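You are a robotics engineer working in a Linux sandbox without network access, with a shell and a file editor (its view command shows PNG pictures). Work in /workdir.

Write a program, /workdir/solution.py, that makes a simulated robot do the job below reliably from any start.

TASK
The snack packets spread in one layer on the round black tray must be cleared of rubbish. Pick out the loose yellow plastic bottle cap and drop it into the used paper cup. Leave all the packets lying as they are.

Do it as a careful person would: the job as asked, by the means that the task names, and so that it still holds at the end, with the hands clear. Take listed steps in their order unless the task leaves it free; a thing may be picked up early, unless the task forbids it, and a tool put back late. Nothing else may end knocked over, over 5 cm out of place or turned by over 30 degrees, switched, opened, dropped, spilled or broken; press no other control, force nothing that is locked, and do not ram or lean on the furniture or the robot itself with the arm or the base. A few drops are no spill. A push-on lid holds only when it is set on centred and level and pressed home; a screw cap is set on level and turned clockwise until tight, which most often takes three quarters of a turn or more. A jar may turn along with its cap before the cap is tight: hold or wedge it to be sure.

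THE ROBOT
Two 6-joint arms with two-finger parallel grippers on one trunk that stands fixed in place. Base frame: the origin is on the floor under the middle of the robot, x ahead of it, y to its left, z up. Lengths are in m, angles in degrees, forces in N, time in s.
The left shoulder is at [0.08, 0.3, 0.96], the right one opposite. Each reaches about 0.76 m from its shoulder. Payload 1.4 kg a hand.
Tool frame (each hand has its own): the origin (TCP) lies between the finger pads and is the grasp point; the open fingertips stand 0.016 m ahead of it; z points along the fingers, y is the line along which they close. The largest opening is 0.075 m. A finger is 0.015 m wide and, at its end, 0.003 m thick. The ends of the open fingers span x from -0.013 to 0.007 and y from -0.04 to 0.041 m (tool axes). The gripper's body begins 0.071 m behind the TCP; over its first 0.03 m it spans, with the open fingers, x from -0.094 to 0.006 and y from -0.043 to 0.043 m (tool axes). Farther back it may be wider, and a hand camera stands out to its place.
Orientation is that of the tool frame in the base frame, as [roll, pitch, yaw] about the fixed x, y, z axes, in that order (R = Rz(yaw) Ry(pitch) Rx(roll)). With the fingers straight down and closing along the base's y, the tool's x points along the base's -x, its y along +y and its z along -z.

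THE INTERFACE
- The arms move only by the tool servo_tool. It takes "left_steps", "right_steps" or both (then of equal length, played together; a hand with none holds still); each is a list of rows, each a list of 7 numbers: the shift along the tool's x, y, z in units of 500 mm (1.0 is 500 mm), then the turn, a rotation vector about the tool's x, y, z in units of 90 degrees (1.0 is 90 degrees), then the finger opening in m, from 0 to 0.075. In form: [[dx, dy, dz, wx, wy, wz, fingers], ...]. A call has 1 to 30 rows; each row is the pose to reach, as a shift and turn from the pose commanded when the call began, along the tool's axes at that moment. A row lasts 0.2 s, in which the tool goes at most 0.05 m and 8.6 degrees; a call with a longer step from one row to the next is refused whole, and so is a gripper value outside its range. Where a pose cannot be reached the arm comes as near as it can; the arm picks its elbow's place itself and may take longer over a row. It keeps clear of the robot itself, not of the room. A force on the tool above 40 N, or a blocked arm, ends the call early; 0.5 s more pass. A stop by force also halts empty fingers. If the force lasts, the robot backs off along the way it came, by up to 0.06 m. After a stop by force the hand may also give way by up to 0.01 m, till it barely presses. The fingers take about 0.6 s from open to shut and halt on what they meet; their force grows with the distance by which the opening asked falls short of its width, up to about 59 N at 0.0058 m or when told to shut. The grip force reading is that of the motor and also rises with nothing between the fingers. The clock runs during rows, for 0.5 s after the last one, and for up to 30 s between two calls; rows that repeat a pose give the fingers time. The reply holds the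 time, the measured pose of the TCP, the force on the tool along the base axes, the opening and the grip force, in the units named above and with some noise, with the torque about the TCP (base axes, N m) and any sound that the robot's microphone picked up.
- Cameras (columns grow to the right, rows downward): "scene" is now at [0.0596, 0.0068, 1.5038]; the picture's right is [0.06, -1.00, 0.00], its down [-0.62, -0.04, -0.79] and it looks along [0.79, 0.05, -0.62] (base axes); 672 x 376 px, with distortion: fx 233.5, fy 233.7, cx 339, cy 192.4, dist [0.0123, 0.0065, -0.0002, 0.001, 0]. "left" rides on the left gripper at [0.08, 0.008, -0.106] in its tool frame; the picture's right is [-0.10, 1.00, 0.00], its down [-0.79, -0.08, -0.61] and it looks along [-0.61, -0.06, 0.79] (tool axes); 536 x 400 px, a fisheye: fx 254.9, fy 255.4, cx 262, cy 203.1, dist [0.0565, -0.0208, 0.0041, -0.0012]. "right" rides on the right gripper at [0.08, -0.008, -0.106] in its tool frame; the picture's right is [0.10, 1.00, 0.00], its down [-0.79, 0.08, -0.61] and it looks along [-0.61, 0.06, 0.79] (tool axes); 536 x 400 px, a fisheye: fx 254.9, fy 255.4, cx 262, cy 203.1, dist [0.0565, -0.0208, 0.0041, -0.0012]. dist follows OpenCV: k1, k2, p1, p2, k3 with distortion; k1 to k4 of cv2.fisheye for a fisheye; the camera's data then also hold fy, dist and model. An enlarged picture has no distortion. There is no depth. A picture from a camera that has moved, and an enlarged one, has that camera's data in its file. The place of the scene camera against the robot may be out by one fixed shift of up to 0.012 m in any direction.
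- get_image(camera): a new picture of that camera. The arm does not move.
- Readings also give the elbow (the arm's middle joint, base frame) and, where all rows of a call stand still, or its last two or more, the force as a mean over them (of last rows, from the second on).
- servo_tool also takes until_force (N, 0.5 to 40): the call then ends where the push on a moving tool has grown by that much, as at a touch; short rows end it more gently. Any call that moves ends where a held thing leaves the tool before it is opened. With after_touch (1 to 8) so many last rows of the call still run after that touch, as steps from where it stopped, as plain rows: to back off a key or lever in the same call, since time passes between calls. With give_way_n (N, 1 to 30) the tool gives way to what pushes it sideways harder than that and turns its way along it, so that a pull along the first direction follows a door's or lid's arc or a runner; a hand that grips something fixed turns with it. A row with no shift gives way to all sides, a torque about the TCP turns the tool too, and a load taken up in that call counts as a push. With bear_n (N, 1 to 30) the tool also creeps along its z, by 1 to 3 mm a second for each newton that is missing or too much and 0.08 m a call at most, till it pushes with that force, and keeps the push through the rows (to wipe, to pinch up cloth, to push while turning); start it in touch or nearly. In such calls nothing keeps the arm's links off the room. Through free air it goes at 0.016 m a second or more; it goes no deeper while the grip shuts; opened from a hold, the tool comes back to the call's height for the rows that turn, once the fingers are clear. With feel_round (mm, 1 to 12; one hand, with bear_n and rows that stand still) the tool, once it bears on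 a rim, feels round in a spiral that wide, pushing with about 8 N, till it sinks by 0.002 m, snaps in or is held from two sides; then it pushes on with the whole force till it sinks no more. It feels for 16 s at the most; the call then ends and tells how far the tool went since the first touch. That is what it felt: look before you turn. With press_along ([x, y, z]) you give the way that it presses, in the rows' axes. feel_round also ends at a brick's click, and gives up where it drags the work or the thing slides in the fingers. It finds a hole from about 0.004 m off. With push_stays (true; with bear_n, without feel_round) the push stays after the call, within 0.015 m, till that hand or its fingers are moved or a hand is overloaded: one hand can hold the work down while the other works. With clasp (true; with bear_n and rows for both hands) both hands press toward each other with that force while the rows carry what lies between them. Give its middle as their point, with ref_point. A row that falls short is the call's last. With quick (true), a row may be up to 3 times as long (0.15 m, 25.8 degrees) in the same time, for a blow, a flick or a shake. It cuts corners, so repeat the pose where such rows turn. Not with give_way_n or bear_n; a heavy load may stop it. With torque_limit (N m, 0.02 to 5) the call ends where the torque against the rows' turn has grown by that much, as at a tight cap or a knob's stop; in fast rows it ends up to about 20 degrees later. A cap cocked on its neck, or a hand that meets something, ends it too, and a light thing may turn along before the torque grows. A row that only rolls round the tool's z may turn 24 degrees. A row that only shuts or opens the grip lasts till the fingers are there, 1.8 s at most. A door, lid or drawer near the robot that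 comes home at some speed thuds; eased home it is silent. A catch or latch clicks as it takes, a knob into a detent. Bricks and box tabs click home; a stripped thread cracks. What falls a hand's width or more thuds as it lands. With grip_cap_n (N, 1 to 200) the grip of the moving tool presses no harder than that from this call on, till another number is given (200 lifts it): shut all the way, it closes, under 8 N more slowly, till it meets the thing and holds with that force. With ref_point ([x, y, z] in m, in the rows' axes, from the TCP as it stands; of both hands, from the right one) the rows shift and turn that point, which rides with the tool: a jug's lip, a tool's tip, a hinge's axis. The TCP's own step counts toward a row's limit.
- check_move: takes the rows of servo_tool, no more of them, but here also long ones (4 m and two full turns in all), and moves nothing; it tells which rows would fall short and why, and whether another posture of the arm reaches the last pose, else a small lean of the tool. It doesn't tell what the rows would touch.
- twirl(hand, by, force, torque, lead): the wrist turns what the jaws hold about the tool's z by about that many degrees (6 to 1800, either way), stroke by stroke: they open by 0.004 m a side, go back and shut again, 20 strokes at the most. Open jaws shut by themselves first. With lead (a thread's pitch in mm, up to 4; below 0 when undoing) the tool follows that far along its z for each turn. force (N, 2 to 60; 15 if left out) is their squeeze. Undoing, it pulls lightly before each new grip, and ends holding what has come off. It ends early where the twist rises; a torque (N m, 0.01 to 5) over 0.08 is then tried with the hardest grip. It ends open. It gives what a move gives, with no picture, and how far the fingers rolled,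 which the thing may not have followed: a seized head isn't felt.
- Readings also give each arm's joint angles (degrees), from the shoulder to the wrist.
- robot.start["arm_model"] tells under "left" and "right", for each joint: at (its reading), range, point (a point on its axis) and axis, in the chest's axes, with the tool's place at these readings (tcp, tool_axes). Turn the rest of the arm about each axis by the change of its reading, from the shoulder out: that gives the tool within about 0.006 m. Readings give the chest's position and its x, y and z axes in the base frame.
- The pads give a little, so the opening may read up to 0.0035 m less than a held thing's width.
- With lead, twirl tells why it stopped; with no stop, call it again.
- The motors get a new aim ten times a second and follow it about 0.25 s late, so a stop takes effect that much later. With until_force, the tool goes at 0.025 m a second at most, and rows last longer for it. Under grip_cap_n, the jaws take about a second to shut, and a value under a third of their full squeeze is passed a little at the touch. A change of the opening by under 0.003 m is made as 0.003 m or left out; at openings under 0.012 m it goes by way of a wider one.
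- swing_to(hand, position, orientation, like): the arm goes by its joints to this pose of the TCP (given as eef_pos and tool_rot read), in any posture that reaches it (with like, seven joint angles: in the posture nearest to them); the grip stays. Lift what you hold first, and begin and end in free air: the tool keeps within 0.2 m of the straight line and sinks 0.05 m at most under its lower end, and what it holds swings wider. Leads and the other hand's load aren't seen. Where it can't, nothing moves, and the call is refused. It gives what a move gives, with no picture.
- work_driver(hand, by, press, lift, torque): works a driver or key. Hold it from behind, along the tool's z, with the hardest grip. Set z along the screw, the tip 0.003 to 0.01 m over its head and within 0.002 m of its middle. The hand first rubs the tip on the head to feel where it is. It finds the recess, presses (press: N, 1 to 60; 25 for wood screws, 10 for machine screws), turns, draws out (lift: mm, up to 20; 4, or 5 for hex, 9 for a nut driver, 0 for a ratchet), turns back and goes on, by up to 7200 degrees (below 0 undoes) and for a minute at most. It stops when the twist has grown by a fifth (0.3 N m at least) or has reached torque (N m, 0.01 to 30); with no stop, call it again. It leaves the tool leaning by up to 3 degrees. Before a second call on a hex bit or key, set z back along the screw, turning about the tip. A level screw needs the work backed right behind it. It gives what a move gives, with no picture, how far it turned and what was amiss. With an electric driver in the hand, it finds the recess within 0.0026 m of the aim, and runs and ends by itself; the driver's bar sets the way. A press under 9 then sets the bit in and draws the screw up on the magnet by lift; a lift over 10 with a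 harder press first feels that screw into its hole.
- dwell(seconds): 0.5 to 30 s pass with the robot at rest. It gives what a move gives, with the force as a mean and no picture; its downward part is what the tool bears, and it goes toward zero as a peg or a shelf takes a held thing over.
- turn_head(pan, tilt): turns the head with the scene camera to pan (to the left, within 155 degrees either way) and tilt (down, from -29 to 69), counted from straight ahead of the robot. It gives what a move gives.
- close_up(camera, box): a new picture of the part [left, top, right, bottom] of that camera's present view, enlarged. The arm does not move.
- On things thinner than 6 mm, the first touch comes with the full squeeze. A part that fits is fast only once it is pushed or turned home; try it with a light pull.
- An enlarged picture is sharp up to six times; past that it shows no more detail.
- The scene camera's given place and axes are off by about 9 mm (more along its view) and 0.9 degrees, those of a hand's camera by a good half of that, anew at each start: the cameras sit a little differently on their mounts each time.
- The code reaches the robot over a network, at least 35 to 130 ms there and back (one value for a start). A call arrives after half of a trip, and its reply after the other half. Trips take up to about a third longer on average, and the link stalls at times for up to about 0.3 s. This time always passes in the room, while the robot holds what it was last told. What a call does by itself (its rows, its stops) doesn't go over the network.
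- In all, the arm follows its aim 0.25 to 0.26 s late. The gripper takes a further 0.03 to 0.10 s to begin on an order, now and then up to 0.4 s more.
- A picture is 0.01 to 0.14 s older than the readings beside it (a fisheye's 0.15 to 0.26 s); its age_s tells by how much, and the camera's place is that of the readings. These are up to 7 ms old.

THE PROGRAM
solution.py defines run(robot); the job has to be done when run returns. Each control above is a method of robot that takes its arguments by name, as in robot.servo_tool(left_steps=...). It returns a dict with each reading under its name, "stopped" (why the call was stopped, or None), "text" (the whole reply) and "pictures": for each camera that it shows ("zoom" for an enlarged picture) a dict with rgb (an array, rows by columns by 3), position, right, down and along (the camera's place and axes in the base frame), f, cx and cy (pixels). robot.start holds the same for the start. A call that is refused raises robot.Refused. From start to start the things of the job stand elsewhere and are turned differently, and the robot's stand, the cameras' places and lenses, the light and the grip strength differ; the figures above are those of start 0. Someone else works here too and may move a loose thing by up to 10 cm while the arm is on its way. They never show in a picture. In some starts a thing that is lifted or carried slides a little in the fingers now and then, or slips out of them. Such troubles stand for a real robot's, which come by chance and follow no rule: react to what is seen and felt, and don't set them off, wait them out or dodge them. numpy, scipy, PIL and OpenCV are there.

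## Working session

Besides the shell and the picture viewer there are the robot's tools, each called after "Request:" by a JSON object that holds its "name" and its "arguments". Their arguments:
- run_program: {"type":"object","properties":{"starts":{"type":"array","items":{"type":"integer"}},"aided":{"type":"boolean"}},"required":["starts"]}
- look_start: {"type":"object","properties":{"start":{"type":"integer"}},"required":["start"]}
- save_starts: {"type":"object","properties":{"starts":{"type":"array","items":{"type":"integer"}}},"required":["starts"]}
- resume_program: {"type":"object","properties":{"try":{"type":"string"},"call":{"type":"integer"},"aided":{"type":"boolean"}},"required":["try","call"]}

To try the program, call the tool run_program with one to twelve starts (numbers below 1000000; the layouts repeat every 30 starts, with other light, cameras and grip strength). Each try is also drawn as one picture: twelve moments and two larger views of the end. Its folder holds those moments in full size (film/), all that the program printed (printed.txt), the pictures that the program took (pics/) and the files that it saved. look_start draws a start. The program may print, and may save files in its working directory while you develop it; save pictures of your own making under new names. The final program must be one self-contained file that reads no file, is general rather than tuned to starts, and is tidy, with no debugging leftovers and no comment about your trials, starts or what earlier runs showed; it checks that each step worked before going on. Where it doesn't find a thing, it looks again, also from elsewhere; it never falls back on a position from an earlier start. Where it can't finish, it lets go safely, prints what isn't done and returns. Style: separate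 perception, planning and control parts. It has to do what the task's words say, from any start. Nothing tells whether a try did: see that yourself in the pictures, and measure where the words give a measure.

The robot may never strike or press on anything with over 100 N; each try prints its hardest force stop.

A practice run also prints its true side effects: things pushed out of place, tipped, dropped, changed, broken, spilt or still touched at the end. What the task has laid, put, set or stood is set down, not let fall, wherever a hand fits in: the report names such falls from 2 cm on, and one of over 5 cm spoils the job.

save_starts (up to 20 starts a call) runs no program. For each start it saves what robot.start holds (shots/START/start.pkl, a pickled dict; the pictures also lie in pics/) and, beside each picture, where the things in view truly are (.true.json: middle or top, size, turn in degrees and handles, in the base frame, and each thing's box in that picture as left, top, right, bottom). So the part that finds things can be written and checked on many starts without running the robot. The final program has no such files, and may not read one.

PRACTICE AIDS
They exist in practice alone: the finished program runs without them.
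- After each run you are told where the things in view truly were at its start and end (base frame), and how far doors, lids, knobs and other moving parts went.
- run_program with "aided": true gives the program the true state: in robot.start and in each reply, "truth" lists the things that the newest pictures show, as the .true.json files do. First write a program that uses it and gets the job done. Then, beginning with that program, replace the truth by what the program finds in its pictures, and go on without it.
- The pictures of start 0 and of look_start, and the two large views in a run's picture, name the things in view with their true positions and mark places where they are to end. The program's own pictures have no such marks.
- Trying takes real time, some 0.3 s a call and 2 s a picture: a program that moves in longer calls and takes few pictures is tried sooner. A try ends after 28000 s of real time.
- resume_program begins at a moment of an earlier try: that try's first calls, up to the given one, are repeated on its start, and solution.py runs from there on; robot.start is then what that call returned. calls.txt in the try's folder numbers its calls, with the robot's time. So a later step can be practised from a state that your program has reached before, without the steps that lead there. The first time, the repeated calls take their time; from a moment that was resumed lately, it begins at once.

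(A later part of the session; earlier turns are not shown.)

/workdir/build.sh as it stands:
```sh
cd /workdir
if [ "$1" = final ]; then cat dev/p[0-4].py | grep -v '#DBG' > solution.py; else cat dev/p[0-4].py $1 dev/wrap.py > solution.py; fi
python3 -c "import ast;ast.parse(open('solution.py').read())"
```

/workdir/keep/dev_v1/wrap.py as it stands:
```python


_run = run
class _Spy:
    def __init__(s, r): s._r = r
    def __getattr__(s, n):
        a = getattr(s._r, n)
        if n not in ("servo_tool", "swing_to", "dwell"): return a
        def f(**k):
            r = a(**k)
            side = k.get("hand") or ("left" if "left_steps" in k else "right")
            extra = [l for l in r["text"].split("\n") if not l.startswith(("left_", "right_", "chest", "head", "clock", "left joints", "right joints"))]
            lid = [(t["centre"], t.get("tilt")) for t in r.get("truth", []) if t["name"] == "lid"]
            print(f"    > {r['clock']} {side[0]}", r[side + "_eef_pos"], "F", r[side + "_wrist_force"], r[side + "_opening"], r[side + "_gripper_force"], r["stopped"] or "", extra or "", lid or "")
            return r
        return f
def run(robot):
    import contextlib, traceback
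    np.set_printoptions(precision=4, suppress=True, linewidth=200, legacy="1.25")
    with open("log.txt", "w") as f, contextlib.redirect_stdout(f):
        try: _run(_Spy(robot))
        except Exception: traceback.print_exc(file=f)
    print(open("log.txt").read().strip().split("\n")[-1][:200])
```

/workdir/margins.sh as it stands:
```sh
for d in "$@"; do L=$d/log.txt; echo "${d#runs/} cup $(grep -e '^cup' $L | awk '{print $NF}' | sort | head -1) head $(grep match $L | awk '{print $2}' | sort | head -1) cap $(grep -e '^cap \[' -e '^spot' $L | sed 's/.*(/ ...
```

Request:
{"name": "run_program", "arguments": {"starts": [666607,2106,32,63,810012,300013,600004,900008,123451,777010,45015,86419]}}

```text
start 666607: the program ran to its end; ended at 79 s after 62 calls; force stops 0; side effects: none; picture: runs/029_start666607/film.png
truly, at the start (base frame, m): lid middle [0.69, 0.15, 0.921], turned 0.0 degrees; used paper cup middle [0.67, -0.15, 0.967], turned 0.0 degrees; peanut packet middle [0.691, 0.238, 0.928], turned 90.0 degrees; peanut packet middle [0.691, 0.045, 0.928], turned 90.0 degrees; bean packet middle [0.818, 0.172, 0.928], turned 1.0 degrees; tumbler middle [0.67, 0.45, 0.956], turned 0.0 degrees; round tray middle [0.733, 0.14, 0.922], turned 0.0 degrees; kitchen scale tare button middle [0.614, 0.595, 0.929], slid to -0.0 (shut 0.0, open 0.002); top counter drawer middle [0.775, 0.47, 0.778], slid to 0.0 (shut 0.0, open 0.475)
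truly, at the end (base frame, m): lid middle [0.676, -0.157, 0.923], turned -29.0 degrees; used paper cup middle [0.671, -0.151, 0.967], turned -1.0 degrees; peanut packet middle [0.692, 0.238, 0.928], turned 90.0 degrees; peanut packet middle [0.692, 0.045, 0.928], turned 90.0 degrees; bean packet middle [0.819, 0.172, 0.928], turned 1.0 degrees; tumbler middle [0.67, 0.45, 0.956], turned 0.0 degrees; round tray middle [0.734, 0.14, 0.922], turned 0.0 degrees
truly, parts that move: kitchen scale tare button slides from 0 (shut) to 2 (open) mm: -0 at the start, -0 to -0 on the way, -0 at the end; top counter drawer slides from 0 (shut) to 475 (open) mm: 0 at the start, 0 to 0 on the way, 0 at the end; second counter drawer slides from 0 (shut) to 475 (open) mm: 0 at the start, 0 to 0 on the way, 0 at the end
The cap is in the cup.

start 2106: the program ran to its end; ended at 79 s after 60 calls; force stops 0; side effects: none; picture: runs/029_start2106/film.png
truly, at the start (base frame, m): lid middle [0.64, 0.15, 0.921], turned 0.0 degrees; used paper cup middle [0.62, -0.15, 0.967], turned 0.0 degrees; peanut packet middle [0.641, 0.238, 0.928], turned 90.0 degrees; peanut packet middle [0.641, 0.045, 0.928], turned 90.0 degrees; bean packet middle [0.768, 0.172, 0.928], turned 1.0 degrees; tumbler middle [0.62, 0.45, 0.956], turned 0.0 degrees; round tray middle [0.683, 0.14, 0.922], turned 0.0 degrees; kitchen scale tare button middle [0.564, 0.595, 0.929], slid to -0.0 (shut 0.0, open 0.002); top counter drawer middle [0.725, 0.47, 0.778], slid to 0.0 (shut 0.0, open 0.475); tea towel middle [0.8, -0.287, 0.913], its own corners [[0.967, -0.401, 0.911], [0.965, -0.396, 0.913], [0.958, -0.397, 0.914], [0.954, -0.397, 0.916]], 26% lying open; kitchen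 scale middle [0.65, 0.65, 0.919], turned -90.0 degrees; counter cupboard door middle [0.527, -0.109, 0.51], turned to 0.0 degrees (shut 0.0, open 94.0); pint glass middle [0.8, 0.46, 0.985], turned 0.0 degrees; second counter drawer middle [0.725, 0.47, 0.635], slid to 0.0 (shut 0.0, open 0.475)
truly, at the end (base frame, m): lid middle [0.628, -0.156, 0.923], turned -27.0 degrees; used paper cup middle [0.621, -0.151, 0.967], turned 0.0 degrees; peanut packet middle [0.641, 0.238, 0.928], turned 90.0 degrees; peanut packet middle [0.641, 0.045, 0.928], turned 90.0 degrees; bean packet middle [0.768, 0.172, 0.928], turned 1.0 degrees; tumbler middle [0.62, 0.45, 0.956], turned 0.0 degrees; round tray middle [0.683, 0.14, 0.922], turned 0.0 degrees; kitchen scale tare button middle [0.564, 0.595, 0.929], slid to -0.0 (shut 0.0, open 0.002); tea towel middle [0.8, -0.287, 0.913], its own corners [[0.967, -0.401, 0.911], [0.965, -0.396, 0.913], [0.958, -0.397, 0.914], [0.954, -0.397, 0.916]], 26% lying open; pint glass middle [0.8, 0.46, 0.985], turned 0.0 degrees
truly, parts that move: kitchen scale tare button slides from 0 (shut) to 2 (open) mm: -0 at the start, -0 to -0 on the way, -0 at the end; top counter drawer slides from 0 (shut) to 475 (open) mm: 0 at the start, 0 to 0 on the way, 0 at the end; counter cupboard door turns from 0 (shut) to 94 (open) degrees: 0 at the start, 0 to 0 on the way, 0 at the end; second counter drawer slides from 0 (shut) to 475 (open) mm: 0 at the start, 0 to 0 on the way, 0 at the end; spray bottle trigger turns from 0 (shut) to 20 (open) degrees: -0 at the start, -0 to -0 on the way, -0 at the end
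The cap is in the cup.

start 32: the program ran to its end; ended at 79 s after 60 calls; force stops 0; side effects: none; picture: runs/029_start32/film.png
truly, at the start (base frame, m): lid middle [0.69, 0.15, 0.921], turned 0.0 degrees; used paper cup middle [0.67, -0.15, 0.967], turned 0.0 degrees; peanut packet middle [0.691, 0.238, 0.928], turned 90.0 degrees; peanut packet middle [0.691, 0.045, 0.928], turned 90.0 degrees; bean packet middle [0.818, 0.172, 0.928], turned 1.0 degrees; tumbler middle [0.67, 0.45, 0.956], turned 0.0 degrees; kitchen scale tare button middle [0.614, 0.595, 0.929], slid to -0.0 (shut 0.0, open 0.002); round tray middle [0.733, 0.14, 0.922], turned 0.0 degrees; top counter drawer middle [0.775, 0.47, 0.778], slid to 0.0 (shut 0.0, open 0.475)
truly, at the end (base frame, m): lid middle [0.677, -0.156, 0.923], turned -25.0 degrees; used paper cup middle [0.671, -0.151, 0.967], turned 0.0 degrees; peanut packet middle [0.691, 0.238, 0.928], turned 90.0 degrees; peanut packet middle [0.691, 0.045, 0.928], turned 90.0 degrees; bean packet middle [0.818, 0.172, 0.928], turned 1.0 degrees; tumbler middle [0.67, 0.45, 0.956], turned 0.0 degrees; round tray middle [0.733, 0.14, 0.922], turned 0.0 degrees
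truly, parts that move: kitchen scale tare button slides from 0 (shut) to 2 (open) mm: -0 at the start, -0 to -0 on the way, -0 at the end; top counter drawer slides from 0 (shut) to 475 (open) mm: 0 at the start, 0 to 0 on the way, 0 at the end; second counter drawer slides from 0 (shut) to 475 (open) mm: 0 at the start, 0 to 0 on the way, 0 at the end; spray bottle trigger turns from 0 (shut) to 20 (open) degrees: -0 at the start, -0 to -0 on the way, -0 at the end
The cap is in the cup.

start 63: the program ran to its end; ended at 78 s after 60 calls; force stops 0; side effects: none; picture: runs/029_start63/film.png
truly, at the start (base frame, m): lid middle [0.69, 0.15, 0.921], turned 0.0 degrees; used paper cup middle [0.67, -0.15, 0.967], turned 0.0 degrees; peanut packet middle [0.691, 0.238, 0.928], turned 90.0 degrees; peanut packet middle [0.691, 0.045, 0.928], turned 90.0 degrees; bean packet middle [0.818, 0.172, 0.928], turned 1.0 degrees; tumbler middle [0.67, 0.45, 0.956], turned 0.0 degrees; kitchen scale tare button middle [0.614, 0.595, 0.929], slid to -0.0 (shut 0.0, open 0.002); round tray middle [0.733, 0.14, 0.922], turned 0.0 degrees; top counter drawer middle [0.775, 0.47, 0.778], slid to 0.0 (shut 0.0, open 0.475)
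truly, at the end (base frame, m): lid middle [0.677, -0.156, 0.923], turned -32.0 degrees; used paper cup middle [0.671, -0.151, 0.967], turned 0.0 degrees; peanut packet middle [0.691, 0.238, 0.928], turned 90.0 degrees; peanut packet middle [0.691, 0.045, 0.928], turned 90.0 degrees; bean packet middle [0.818, 0.172, 0.928], turned 1.0 degrees; tumbler middle [0.67, 0.45, 0.956], turned 0.0 degrees; round tray middle [0.733, 0.14, 0.922], turned 0.0 degrees
truly, parts that move: kitchen scale tare button slides from 0 (shut) to 2 (open) mm: -0 at the start, -0 to -0 on the way, -0 at the end; top counter drawer slides from 0 (shut) to 475 (open) mm: 0 at the start, 0 to 0 on the way, 0 at the end; second counter drawer slides from 0 (shut) to 475 (open) mm: 0 at the start, 0 to 0 on the way, 0 at the end; spray bottle trigger turns from 0 (shut) to 20 (open) degrees: -0 at the start, -0 to -0 on the way, -0 at the end
The cap is in the cup.

start 810012: the program ran to its end; ended at 82 s after 60 calls; force stops 0; side effects: none; picture: runs/029_start810012/film.png
truly, at the start (base frame, m): lid middle [0.64, 0.1, 0.921], turned 0.0 degrees; used paper cup middle [0.62, -0.2, 0.967], turned 0.0 degrees; peanut packet middle [0.641, 0.188, 0.928], turned 90.0 degrees; peanut packet middle [0.641, -0.005, 0.928], turned 90.0 degrees; bean packet middle [0.768, 0.122, 0.928], turned 1.0 degrees; tumbler middle [0.62, 0.4, 0.956], turned 0.0 degrees; kitchen scale tare button middle [0.564, 0.545, 0.929], slid to -0.0 (shut 0.0, open 0.002); round tray middle [0.683, 0.09, 0.922], turned 0.0 degrees; top counter drawer middle [0.725, 0.42, 0.778], slid to 0.0 (shut 0.0, open 0.475); kitchen scale middle [0.65, 0.6, 0.919], turned -90.0 degrees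; tea towel middle [0.8, -0.337, 0.913], its own corners [[0.967, -0.451, 0.911], [0.965, -0.446, 0.913], [0.958, -0.447, 0.914], [0.954, -0.447, 0.916]], 26% lying open; counter cupboard door middle [0.527, -0.159, 0.51], turned to 0.0 degrees (shut 0.0, open 94.0); pint glass middle [0.8, 0.41, 0.985], turned 0.0 degrees; second counter drawer middle [0.725, 0.42, 0.635], slid to 0.0 (shut 0.0, open 0.475)
truly, at the end (base frame, m): lid middle [0.625, -0.207, 0.923], turned 7.0 degrees; used paper cup middle [0.621, -0.2, 0.967], turned -1.0 degrees; peanut packet middle [0.641, 0.188, 0.928], turned 90.0 degrees; peanut packet middle [0.641, -0.005, 0.928], turned 90.0 degrees; bean packet middle [0.768, 0.122, 0.928], turned 1.0 degrees; tumbler middle [0.62, 0.4, 0.956], turned 0.0 degrees; kitchen scale tare button middle [0.564, 0.545, 0.929], slid to -0.0 (shut 0.0, open 0.002); round tray middle [0.683, 0.09, 0.922], turned 0.0 degrees; pint glass middle [0.8, 0.41, 0.985], turned 0.0 degrees; kitchen scale middle [0.65, 0.6, 0.919], turned -90.0 degrees; tea towel middle [0.8, -0.337, 0.913], its own corners [[0.967, -0.451, 0.911], [0.965, -0.446, 0.913], [0.958, -0.447, 0.914], [0.954, -0.447, 0.916]], 26% lying open
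truly, parts that move: kitchen scale tare button slides from 0 (shut) to 2 (open) mm: -0 at the start, -0 to -0 on the way, -0 at the end; top counter drawer slides from 0 (shut) to 475 (open) mm: 0 at the start, 0 to 0 on the way, 0 at the end; counter cupboard door turns from 0 (shut) to 94 (open) degrees: 0 at the start, 0 to 0 on the way, 0 at the end; second counter drawer slides from 0 (shut) to 475 (open) mm: 0 at the start, 0 to 0 on the way, 0 at the end; spray bottle trigger turns from 0 (shut) to 20 (open) degrees: -0 at the start, -0 to -0 on the way, -0 at the end
The cap is in the cup.

start 300013: the program ran to its end; ended at 80 s after 60 calls; force stops 0; side effects: none; picture: runs/029_start300013/film.png
truly, at the start (base frame, m): lid middle [0.64, 0.15, 0.921], turned 0.0 degrees; used paper cup middle [0.62, -0.15, 0.967], turned 0.0 degrees; peanut packet middle [0.641, 0.238, 0.928], turned 90.0 degrees; peanut packet middle [0.641, 0.045, 0.928], turned 90.0 degrees; bean packet middle [0.768, 0.172, 0.928], turned 1.0 degrees; tumbler middle [0.62, 0.45, 0.956], turned 0.0 degrees; round tray middle [0.683, 0.14, 0.922], turned 0.0 degrees; kitchen scale tare button middle [0.564, 0.595, 0.929], slid to -0.0 (shut 0.0, open 0.002); top counter drawer middle [0.725, 0.47, 0.778], slid to 0.0 (shut 0.0, open 0.475); tea towel middle [0.8, -0.287, 0.913], its own corners [[0.967, -0.401, 0.911], [0.965, -0.396, 0.913], [0.958, -0.397, 0.914], [0.954, -0.397, 0.916]], 26% lying open; kitchen scale middle [0.65, 0.65, 0.919], turned -90.0 degrees; counter cupboard door middle [0.527, -0.109, 0.51], turned to 0.0 degrees (shut 0.0, open 94.0); pint glass middle [0.8, 0.46, 0.985], turned 0.0 degrees; second counter drawer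 middle [0.725, 0.47, 0.635], slid to 0.0 (shut 0.0, open 0.475)
truly, at the end (base frame, m): lid middle [0.629, -0.154, 0.923], turned -27.0 degrees; used paper cup middle [0.622, -0.151, 0.967], turned -1.0 degrees; peanut packet middle [0.641, 0.238, 0.928], turned 90.0 degrees; peanut packet middle [0.641, 0.045, 0.928], turned 90.0 degrees; bean packet middle [0.768, 0.172, 0.928], turned 1.0 degrees; tumbler middle [0.62, 0.45, 0.956], turned 0.0 degrees; round tray middle [0.683, 0.14, 0.922], turned 0.0 degrees; kitchen scale tare button middle [0.564, 0.595, 0.929], slid to -0.0 (shut 0.0, open 0.002); pint glass middle [0.8, 0.46, 0.985], turned 0.0 degrees; tea towel middle [0.8, -0.287, 0.913], its own corners [[0.967, -0.401, 0.911], [0.965, -0.396, 0.913], [0.958, -0.397, 0.914], [0.954, -0.397, 0.916]], 26% lying open
truly, parts that move: kitchen scale tare button slides from 0 (shut) to 2 (open) mm: -0 at the start, -0 to -0 on the way, -0 at the end; top counter drawer slides from 0 (shut) to 475 (open) mm: 0 at the start, 0 to 0 on the way, 0 at the end; counter cupboard door turns from 0 (shut) to 94 (open) degrees: 0 at the start, 0 to 0 on the way, 0 at the end; second counter drawer slides from 0 (shut) to 475 (open) mm: 0 at the start, 0 to 0 on the way, 0 at the end; spray bottle trigger turns from 0 (shut) to 20 (open) degrees: -0 at the start, -0 to -0 on the way, -0 at the end
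The cap is in the cup.

start 600004: the program ran to its end; ended at 84 s after 60 calls; force stops 0; side effects: none; picture: runs/029_start600004/film.png
truly, at the start (base frame, m): lid middle [0.69, 0.15, 0.921], turned 0.0 degrees; used paper cup middle [0.67, -0.15, 0.967], turned 0.0 degrees; peanut packet middle [0.691, 0.238, 0.928], turned 90.0 degrees; peanut packet middle [0.691, 0.045, 0.928], turned 90.0 degrees; bean packet middle [0.818, 0.172, 0.928], turned 1.0 degrees; tumbler middle [0.67, 0.45, 0.956], turned 0.0 degrees; kitchen scale tare button middle [0.614, 0.595, 0.929], slid to -0.0 (shut 0.0, open 0.002); round tray middle [0.733, 0.14, 0.922], turned 0.0 degrees; top counter drawer middle [0.775, 0.47, 0.778], slid to 0.0 (shut 0.0, open 0.475)
truly, at the end (base frame, m): lid middle [0.679, -0.152, 0.923], turned -24.0 degrees; used paper cup middle [0.672, -0.151, 0.967], turned 0.0 degrees; peanut packet middle [0.691, 0.238, 0.928], turned 90.0 degrees; peanut packet middle [0.691, 0.045, 0.928], turned 90.0 degrees; bean packet middle [0.819, 0.172, 0.928], turned 1.0 degrees; tumbler middle [0.67, 0.45, 0.956], turned 0.0 degrees; round tray middle [0.733, 0.141, 0.922], turned 0.0 degrees
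truly, parts that move: kitchen scale tare button slides from 0 (shut) to 2 (open) mm: -0 at the start, -0 to -0 on the way, -0 at the end; top counter drawer slides from 0 (shut) to 475 (open) mm: 0 at the start, 0 to 0 on the way, 0 at the end; second counter drawer slides from 0 (shut) to 475 (open) mm: 0 at the start, 0 to 0 on the way, 0 at the end; spray bottle trigger turns from 0 (shut) to 20 (open) degrees: -0 at the start, -0 to -0 on the way, -0 at the end
The cap is in the cup.

start 900008: the program ran to its end; ended at 81 s after 60 calls; force stops 0; side effects: none; picture: runs/029_start900008/film.png
truly, at the start (base frame, m): lid middle [0.69, 0.15, 0.921], turned 0.0 degrees; used paper cup middle [0.67, -0.15, 0.967], turned 0.0 degrees; peanut packet middle [0.691, 0.238, 0.928], turned 90.0 degrees; peanut packet middle [0.691, 0.045, 0.928], turned 90.0 degrees; bean packet middle [0.818, 0.172, 0.928], turned 1.0 degrees; tumbler middle [0.67, 0.45, 0.956], turned 0.0 degrees; kitchen scale tare button middle [0.614, 0.595, 0.929], slid to -0.0 (shut 0.0, open 0.002); round tray middle [0.733, 0.14, 0.922], turned 0.0 degrees; top counter drawer middle [0.775, 0.47, 0.778], slid to 0.0 (shut 0.0, open 0.475)
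truly, at the end (base frame, m): lid middle [0.677, -0.152, 0.923], turned -35.0 degrees; used paper cup middle [0.672, -0.151, 0.967], turned -1.0 degrees; peanut packet middle [0.691, 0.238, 0.928], turned 90.0 degrees; peanut packet middle [0.691, 0.045, 0.928], turned 90.0 degrees; bean packet middle [0.818, 0.172, 0.928], turned 1.0 degrees; tumbler middle [0.67, 0.45, 0.956], turned 0.0 degrees; round tray middle [0.733, 0.14, 0.922], turned 0.0 degrees
truly, parts that move: kitchen scale tare button slides from 0 (shut) to 2 (open) mm: -0 at the start, -0 to -0 on the way, -0 at the end; top counter drawer slides from 0 (shut) to 475 (open) mm: 0 at the start, 0 to 0 on the way, 0 at the end; second counter drawer slides from 0 (shut) to 475 (open) mm: 0 at the start, 0 to 0 on the way, 0 at the end
The cap is in the cup.

start 123451: the program ran to its end; ended at 85 s after 60 calls; force stops 0; side effects: none; picture: runs/029_start123451/film.png
truly, at the start (base frame, m): lid middle [0.69, 0.15, 0.921], turned 0.0 degrees; used paper cup middle [0.67, -0.15, 0.967], turned 0.0 degrees; peanut packet middle [0.691, 0.238, 0.928], turned 90.0 degrees; peanut packet middle [0.691, 0.045, 0.928], turned 90.0 degrees; bean packet middle [0.818, 0.172, 0.928], turned 1.0 degrees; tumbler middle [0.67, 0.45, 0.956], turned 0.0 degrees; kitchen scale tare button middle [0.614, 0.595, 0.929], slid to -0.0 (shut 0.0, open 0.002); round tray middle [0.733, 0.14, 0.922], turned 0.0 degrees; top counter drawer middle [0.775, 0.47, 0.778], slid to 0.0 (shut 0.0, open 0.475)
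truly, at the end (base frame, m): lid middle [0.678, -0.154, 0.923], turned -23.0 degrees; used paper cup middle [0.671, -0.151, 0.967], turned 0.0 degrees; peanut packet middle [0.691, 0.238, 0.928], turned 90.0 degrees; peanut packet middle [0.691, 0.045, 0.928], turned 90.0 degrees; bean packet middle [0.818, 0.172, 0.928], turned 1.0 degrees; tumbler middle [0.67, 0.45, 0.956], turned 0.0 degrees; round tray middle [0.733, 0.14, 0.922], turned 0.0 degrees
truly, parts that move: kitchen scale tare button slides from 0 (shut) to 2 (open) mm: -0 at the start, -0 to -0 on the way, -0 at the end; top counter drawer slides from 0 (shut) to 475 (open) mm: 0 at the start, 0 to 0 on the way, 0 at the end; second counter drawer slides from 0 (shut) to 475 (open) mm: 0 at the start, 0 to 0 on the way, 0 at the end; spray bottle trigger turns from 0 (shut) to 20 (open) degrees: -0 at the start, -0 to -0 on the way, -0 at the end
The cap is in the cup.

start 777010: the program ran to its end; ended at 81 s after 60 calls; force stops 0; side effects: none; picture: runs/029_start777010/film.png
truly, at the start (base frame, m): lid middle [0.69, 0.15, 0.921], turned 0.0 degrees; used paper cup middle [0.67, -0.15, 0.967], turned 0.0 degrees; peanut packet middle [0.691, 0.238, 0.928], turned 90.0 degrees; peanut packet middle [0.691, 0.045, 0.928], turned 90.0 degrees; bean packet middle [0.818, 0.172, 0.928], turned 1.0 degrees; tumbler middle [0.67, 0.45, 0.956], turned 0.0 degrees; kitchen scale tare button middle [0.614, 0.595, 0.929], slid to -0.0 (shut 0.0, open 0.002); round tray middle [0.733, 0.14, 0.922], turned 0.0 degrees; top counter drawer middle [0.775, 0.47, 0.778], slid to 0.0 (shut 0.0, open 0.475)
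truly, at the end (base frame, m): lid middle [0.678, -0.151, 0.923], turned -18.0 degrees; used paper cup middle [0.672, -0.151, 0.967], turned -2.0 degrees; peanut packet middle [0.691, 0.238, 0.928], turned 90.0 degrees; peanut packet middle [0.691, 0.045, 0.928], turned 90.0 degrees; bean packet middle [0.819, 0.172, 0.928], turned 1.0 degrees; tumbler middle [0.67, 0.45, 0.956], turned 0.0 degrees; round tray middle [0.733, 0.14, 0.922], turned 0.0 degrees
truly, parts that move: kitchen scale tare button slides from 0 (shut) to 2 (open) mm: -0 at the start, -0 to -0 on the way, -0 at the end; top counter drawer slides from 0 (shut) to 475 (open) mm: 0 at the start, 0 to 0 on the way, 0 at the end; second counter drawer slides from 0 (shut) to 475 (open) mm: 0 at the start, 0 to 0 on the way, 0 at the end; spray bottle trigger turns from 0 (shut) to 20 (open) degrees: -0 at the start, -0 to -0 on the way, -0 at the end
The cap is in the cup.

start 45015: the program ran to its end; ended at 80 s after 60 calls; force stops 0; side effects: none; picture: runs/029_start45015/film.png
truly, at the start (base frame, m): lid middle [0.69, 0.15, 0.921], turned 0.0 degrees; used paper cup middle [0.67, -0.15, 0.967], turned 0.0 degrees; peanut packet middle [0.691, 0.238, 0.928], turned 90.0 degrees; peanut packet middle [0.691, 0.045, 0.928], turned 90.0 degrees; bean packet middle [0.818, 0.172, 0.928], turned 1.0 degrees; tumbler middle [0.67, 0.45, 0.956], turned 0.0 degrees; kitchen scale tare button middle [0.614, 0.595, 0.929], slid to -0.0 (shut 0.0, open 0.002); round tray middle [0.733, 0.14, 0.922], turned 0.0 degrees; top counter drawer middle [0.775, 0.47, 0.778], slid to 0.0 (shut 0.0, open 0.475)
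truly, at the end (base frame, m): lid middle [0.677, -0.156, 0.923], turned -26.0 degrees; used paper cup middle [0.671, -0.151, 0.967], turned -1.0 degrees; peanut packet middle [0.691, 0.237, 0.928], turned 90.0 degrees; peanut packet middle [0.691, 0.044, 0.928], turned 90.0 degrees; bean packet middle [0.819, 0.171, 0.928], turned 1.0 degrees; tumbler middle [0.67, 0.45, 0.956], turned 0.0 degrees; round tray middle [0.733, 0.14, 0.922], turned 0.0 degrees
truly, parts that move: kitchen scale tare button slides from 0 (shut) to 2 (open) mm: -0 at the start, -0 to -0 on the way, -0 at the end; top counter drawer slides from 0 (shut) to 475 (open) mm: 0 at the start, 0 to 0 on the way, 0 at the end; second counter drawer slides from 0 (shut) to 475 (open) mm: 0 at the start, 0 to 0 on the way, 0 at the end; spray bottle trigger turns from 0 (shut) to 20 (open) degrees: -0 at the start, -0 to -0 on the way, -0 at the end
The cap is in the cup.

start 86419: the program ran to its end; ended at 82 s after 60 calls; force stops 0; side effects: none; picture: runs/029_start86419/film.png
truly, at the start (base frame, m): lid middle [0.69, 0.15, 0.921], turned 0.0 degrees; used paper cup middle [0.67, -0.15, 0.967], turned 0.0 degrees; peanut packet middle [0.691, 0.238, 0.928], turned 90.0 degrees; peanut packet middle [0.691, 0.045, 0.928], turned 90.0 degrees; bean packet middle [0.818, 0.172, 0.928], turned 1.0 degrees; tumbler middle [0.67, 0.45, 0.956], turned 0.0 degrees; kitchen scale tare button middle [0.614, 0.595, 0.929], slid to -0.0 (shut 0.0, open 0.002); round tray middle [0.733, 0.14, 0.922], turned 0.0 degrees; top counter drawer middle [0.775, 0.47, 0.778], slid to 0.0 (shut 0.0, open 0.475)
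truly, at the end (base frame, m): lid middle [0.679, -0.154, 0.923], turned -23.0 degrees; used paper cup middle [0.672, -0.151, 0.967], turned -2.0 degrees; peanut packet middle [0.692, 0.237, 0.928], turned 90.0 degrees; peanut packet middle [0.693, 0.044, 0.928], turned 90.0 degrees; bean packet middle [0.82, 0.171, 0.928], turned 1.0 degrees; tumbler middle [0.67, 0.45, 0.956], turned 0.0 degrees; round tray middle [0.734, 0.139, 0.922], turned 0.0 degrees
truly, parts that move: kitchen scale tare button slides from 0 (shut) to 2 (open) mm: -0 at the start, -0 to -0 on the way, -0 at the end; top counter drawer slides from 0 (shut) to 475 (open) mm: 0 at the start, 0 to 0 on the way, 0 at the end; second counter drawer slides from 0 (shut) to 475 (open) mm: 0 at the start, 0 to 0 on the way, 0 at the end; spray bottle trigger turns from 0 (shut) to 20 (open) degrees: -0 at the start, -0 to -0 on the way, -0 at the end
The cap is in the cup.
```

```bash
cd /workdir && sh margins.sh runs/029_* | cut -c1-100; for d in runs/029_*; do echo -n "${d#runs/029_start}: $(grep -e '^miss' $d/log.txt | tr -d '[]' | awk '{printf "(%d,%d h%d) ", $2,$3,$NF*1000}') | "; done; echo; sh build.sh final; cp solution.py keep/final_v4.py; grep -c -i -e dbg -e truth -e 'open(' solution.py; awk 'length>110' solution.py; md5sum solution.py; sed -n '/^def fit_cup/,/^def shows_cap/p' solution.py
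```

```text
029_start123451 cup 0.93 head 0.96 cap 1.98 in 0.27  h 0.038 none 0 shifts 1 afresh 0 bias [ -5.0928
029_start2106 cup 0.98 head 0.92 cap 2.17 in 0.16  h 0.042 none 0 shifts 1 afresh 0 bias [  6.4413 -
029_start300013 cup 0.97 head 0.92 cap 2.13 in 0.18  h 0.027 none 0 shifts 1 afresh 0 bias [-4.9325 
029_start32 cup 0.97 head 0.96 cap 1.9 in 0.18  h 0.051 none 0 shifts 1 afresh 0 bias [ 16.1347  -0.
029_start45015 cup 0.96 head 0.91 cap 1.88 in 0.20  h 0.040 none 0 shifts 1 afresh 0 bias [-6.7413  
029_start600004 cup 0.96 head 0.95 cap 1.98 in 0.20  h 0.043 none 0 shifts 1 afresh 0 bias [-9.6539 
029_start63 cup 0.93 head 0.91 cap 1.8 in 0.17  h 0.045 none 0 shifts 1 afresh 0 bias [  6.3571  12.
029_start666607 cup 0.93 head 0.96 cap 1.94 in 0.24  h 0.037 none 0 shifts 1 afresh 0 bias [15.3217 
029_start777010 cup 0.96 head 0.94 cap 2 in 0.19  h 0.040 none 0 shifts 1 afresh 0 bias [-1.6364 -0.
029_start810012 cup 0.98 head 0.94 cap 2.06 in 0.24  h 0.045 none 0 shifts 1 afresh 0 bias [ -4.4045
029_start86419 cup 0.95 head 0.94 cap 1.94 in 0.17  h 0.041 none 0 shifts 1 afresh 0 bias [13.3487 -
029_start900008 cup 0.96 head 0.96 cap 2.04 in 0.20  h 0.043 none 0 shifts 1 afresh 0 bias [ 16.0229
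123451: (55,-43 h44) (0,-4 h38)  | 2106: (57,-48 h50) (2,-3 h42)  | 300013: (41,-42 h43) (1,-3 h27)  | 32: (67,-44 h52) (3,1 h51)  | 45015: (61,-45 h42) (2,0 h40)  | 600004: (45,-38 h38) (3,-7 h43)  | 63: (53,-39 h48) (6,-2 h45)  | 666607: (25,-41 h45) (18,-5 h39) (5,5 h37)  | 777010: (48,-38 h47) (-1,-3 h40)  | 810012: (71,-45 h55) (-5,-1 h45)  | 86419: (51,-44 h45) (-1,-3 h41)  | 900008: (52,-43 h45) (2,-7 h43)  | 
0
9d08260795f05292befcb69dd4f387d6  solution.py
def fit_cup(view, guess, spans, least_warmth=SLEEVE_WARMTH):
    """Slide the cup's model within `spans` of the pose `guess`; gives its place and the match, 0 to 1.

    Warm light makes the white top look like card, so a second round goes by the sleeve's own colour.
    """
    middle = guess.place + CUP_MOUTH / 2
    size = view.f * CUP_HEIGHT / np.linalg.norm(middle - view.place)
    stride = int(np.clip(size / 40, 1, 6))
    pixels = np.mgrid[0:view.width:stride, 0:view.height:stride].reshape(2, -1).T
    pixels = pixels[np.linalg.norm(pixels - view.project(middle), axis=1) < size]
    if len(pixels) < 50:
        return guess.place, 0.0
    colours = blur(view.rgb, 0.4 * stride)[pixels[:, 1], pixels[:, 0]]
    rays, light = view.rays(pixels) @ guess.axes, colours.mean(axis=1)
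    bounds = [(-span, span) for span in spans]

    def bands(shift):
        return cup_bands((view.place - guess.place - CUP_MOUTH - shift) @ guess.axes + CUP_MOUTH, rays)

    def cost(shift):
        return -tan[bands(shift)[0]].sum()

    for _ in range(2):
        tan = tanness(colours, least_warmth)
        shift = differential_evolution(cost, bounds, maxiter=40, popsize=12, atol=1.0, seed=0, polish=False).x
        sleeve, stripe, top = bands(shift)
        if sleeve.sum() < 30 or top.sum() < 10:
            return guess.place, 0.0
        least_warmth = max(SLEEVE_WARMTH, np.percentile(warmth(colours[sleeve | stripe]), 92) - 0.2)
    dark = light < 0.7 * np.median(light[sleeve])
    match = np.mean(tan[sleeve] > 0) * np.mean((tan[top] < 0) & ~dark[top])
    if stripe.sum() > 0.2 * sleeve.sum():
        match *= min(1.0, 1.5 * np.mean(dark[stripe]))
    return guess.place + shift, match


def find_cup(view, counter):
    """The place of the paper cup on a counter of this height, seen from above, or None."""
    fits = []
    for least_warmth in (0.16, 0.28, 0.4):
        for pixels in blobs(tanness(blur(view.rgb, 0.8), least_warmth) > 0.0, 3e-4 * view.f ** 2):
            guess = view.at_height(pixels.mean(axis=0), counter + CUP_HEIGHT / 2) - CUP_MOUTH / 2
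            if 0.35 < guess[0] < 1.2 and abs(guess[1]) < 0.9:
                fits.append(fit_cup(view, Pose(guess, np.eye(3)), (0.04, 0.03, 0.0), least_warmth - 0.04))
    place, match = max(fits, key=lambda fit: fit[1], default=(None, 0.0))
    return place if match > CUP_MATCH else None


def shows_cap_in_cup(view, cup):
```

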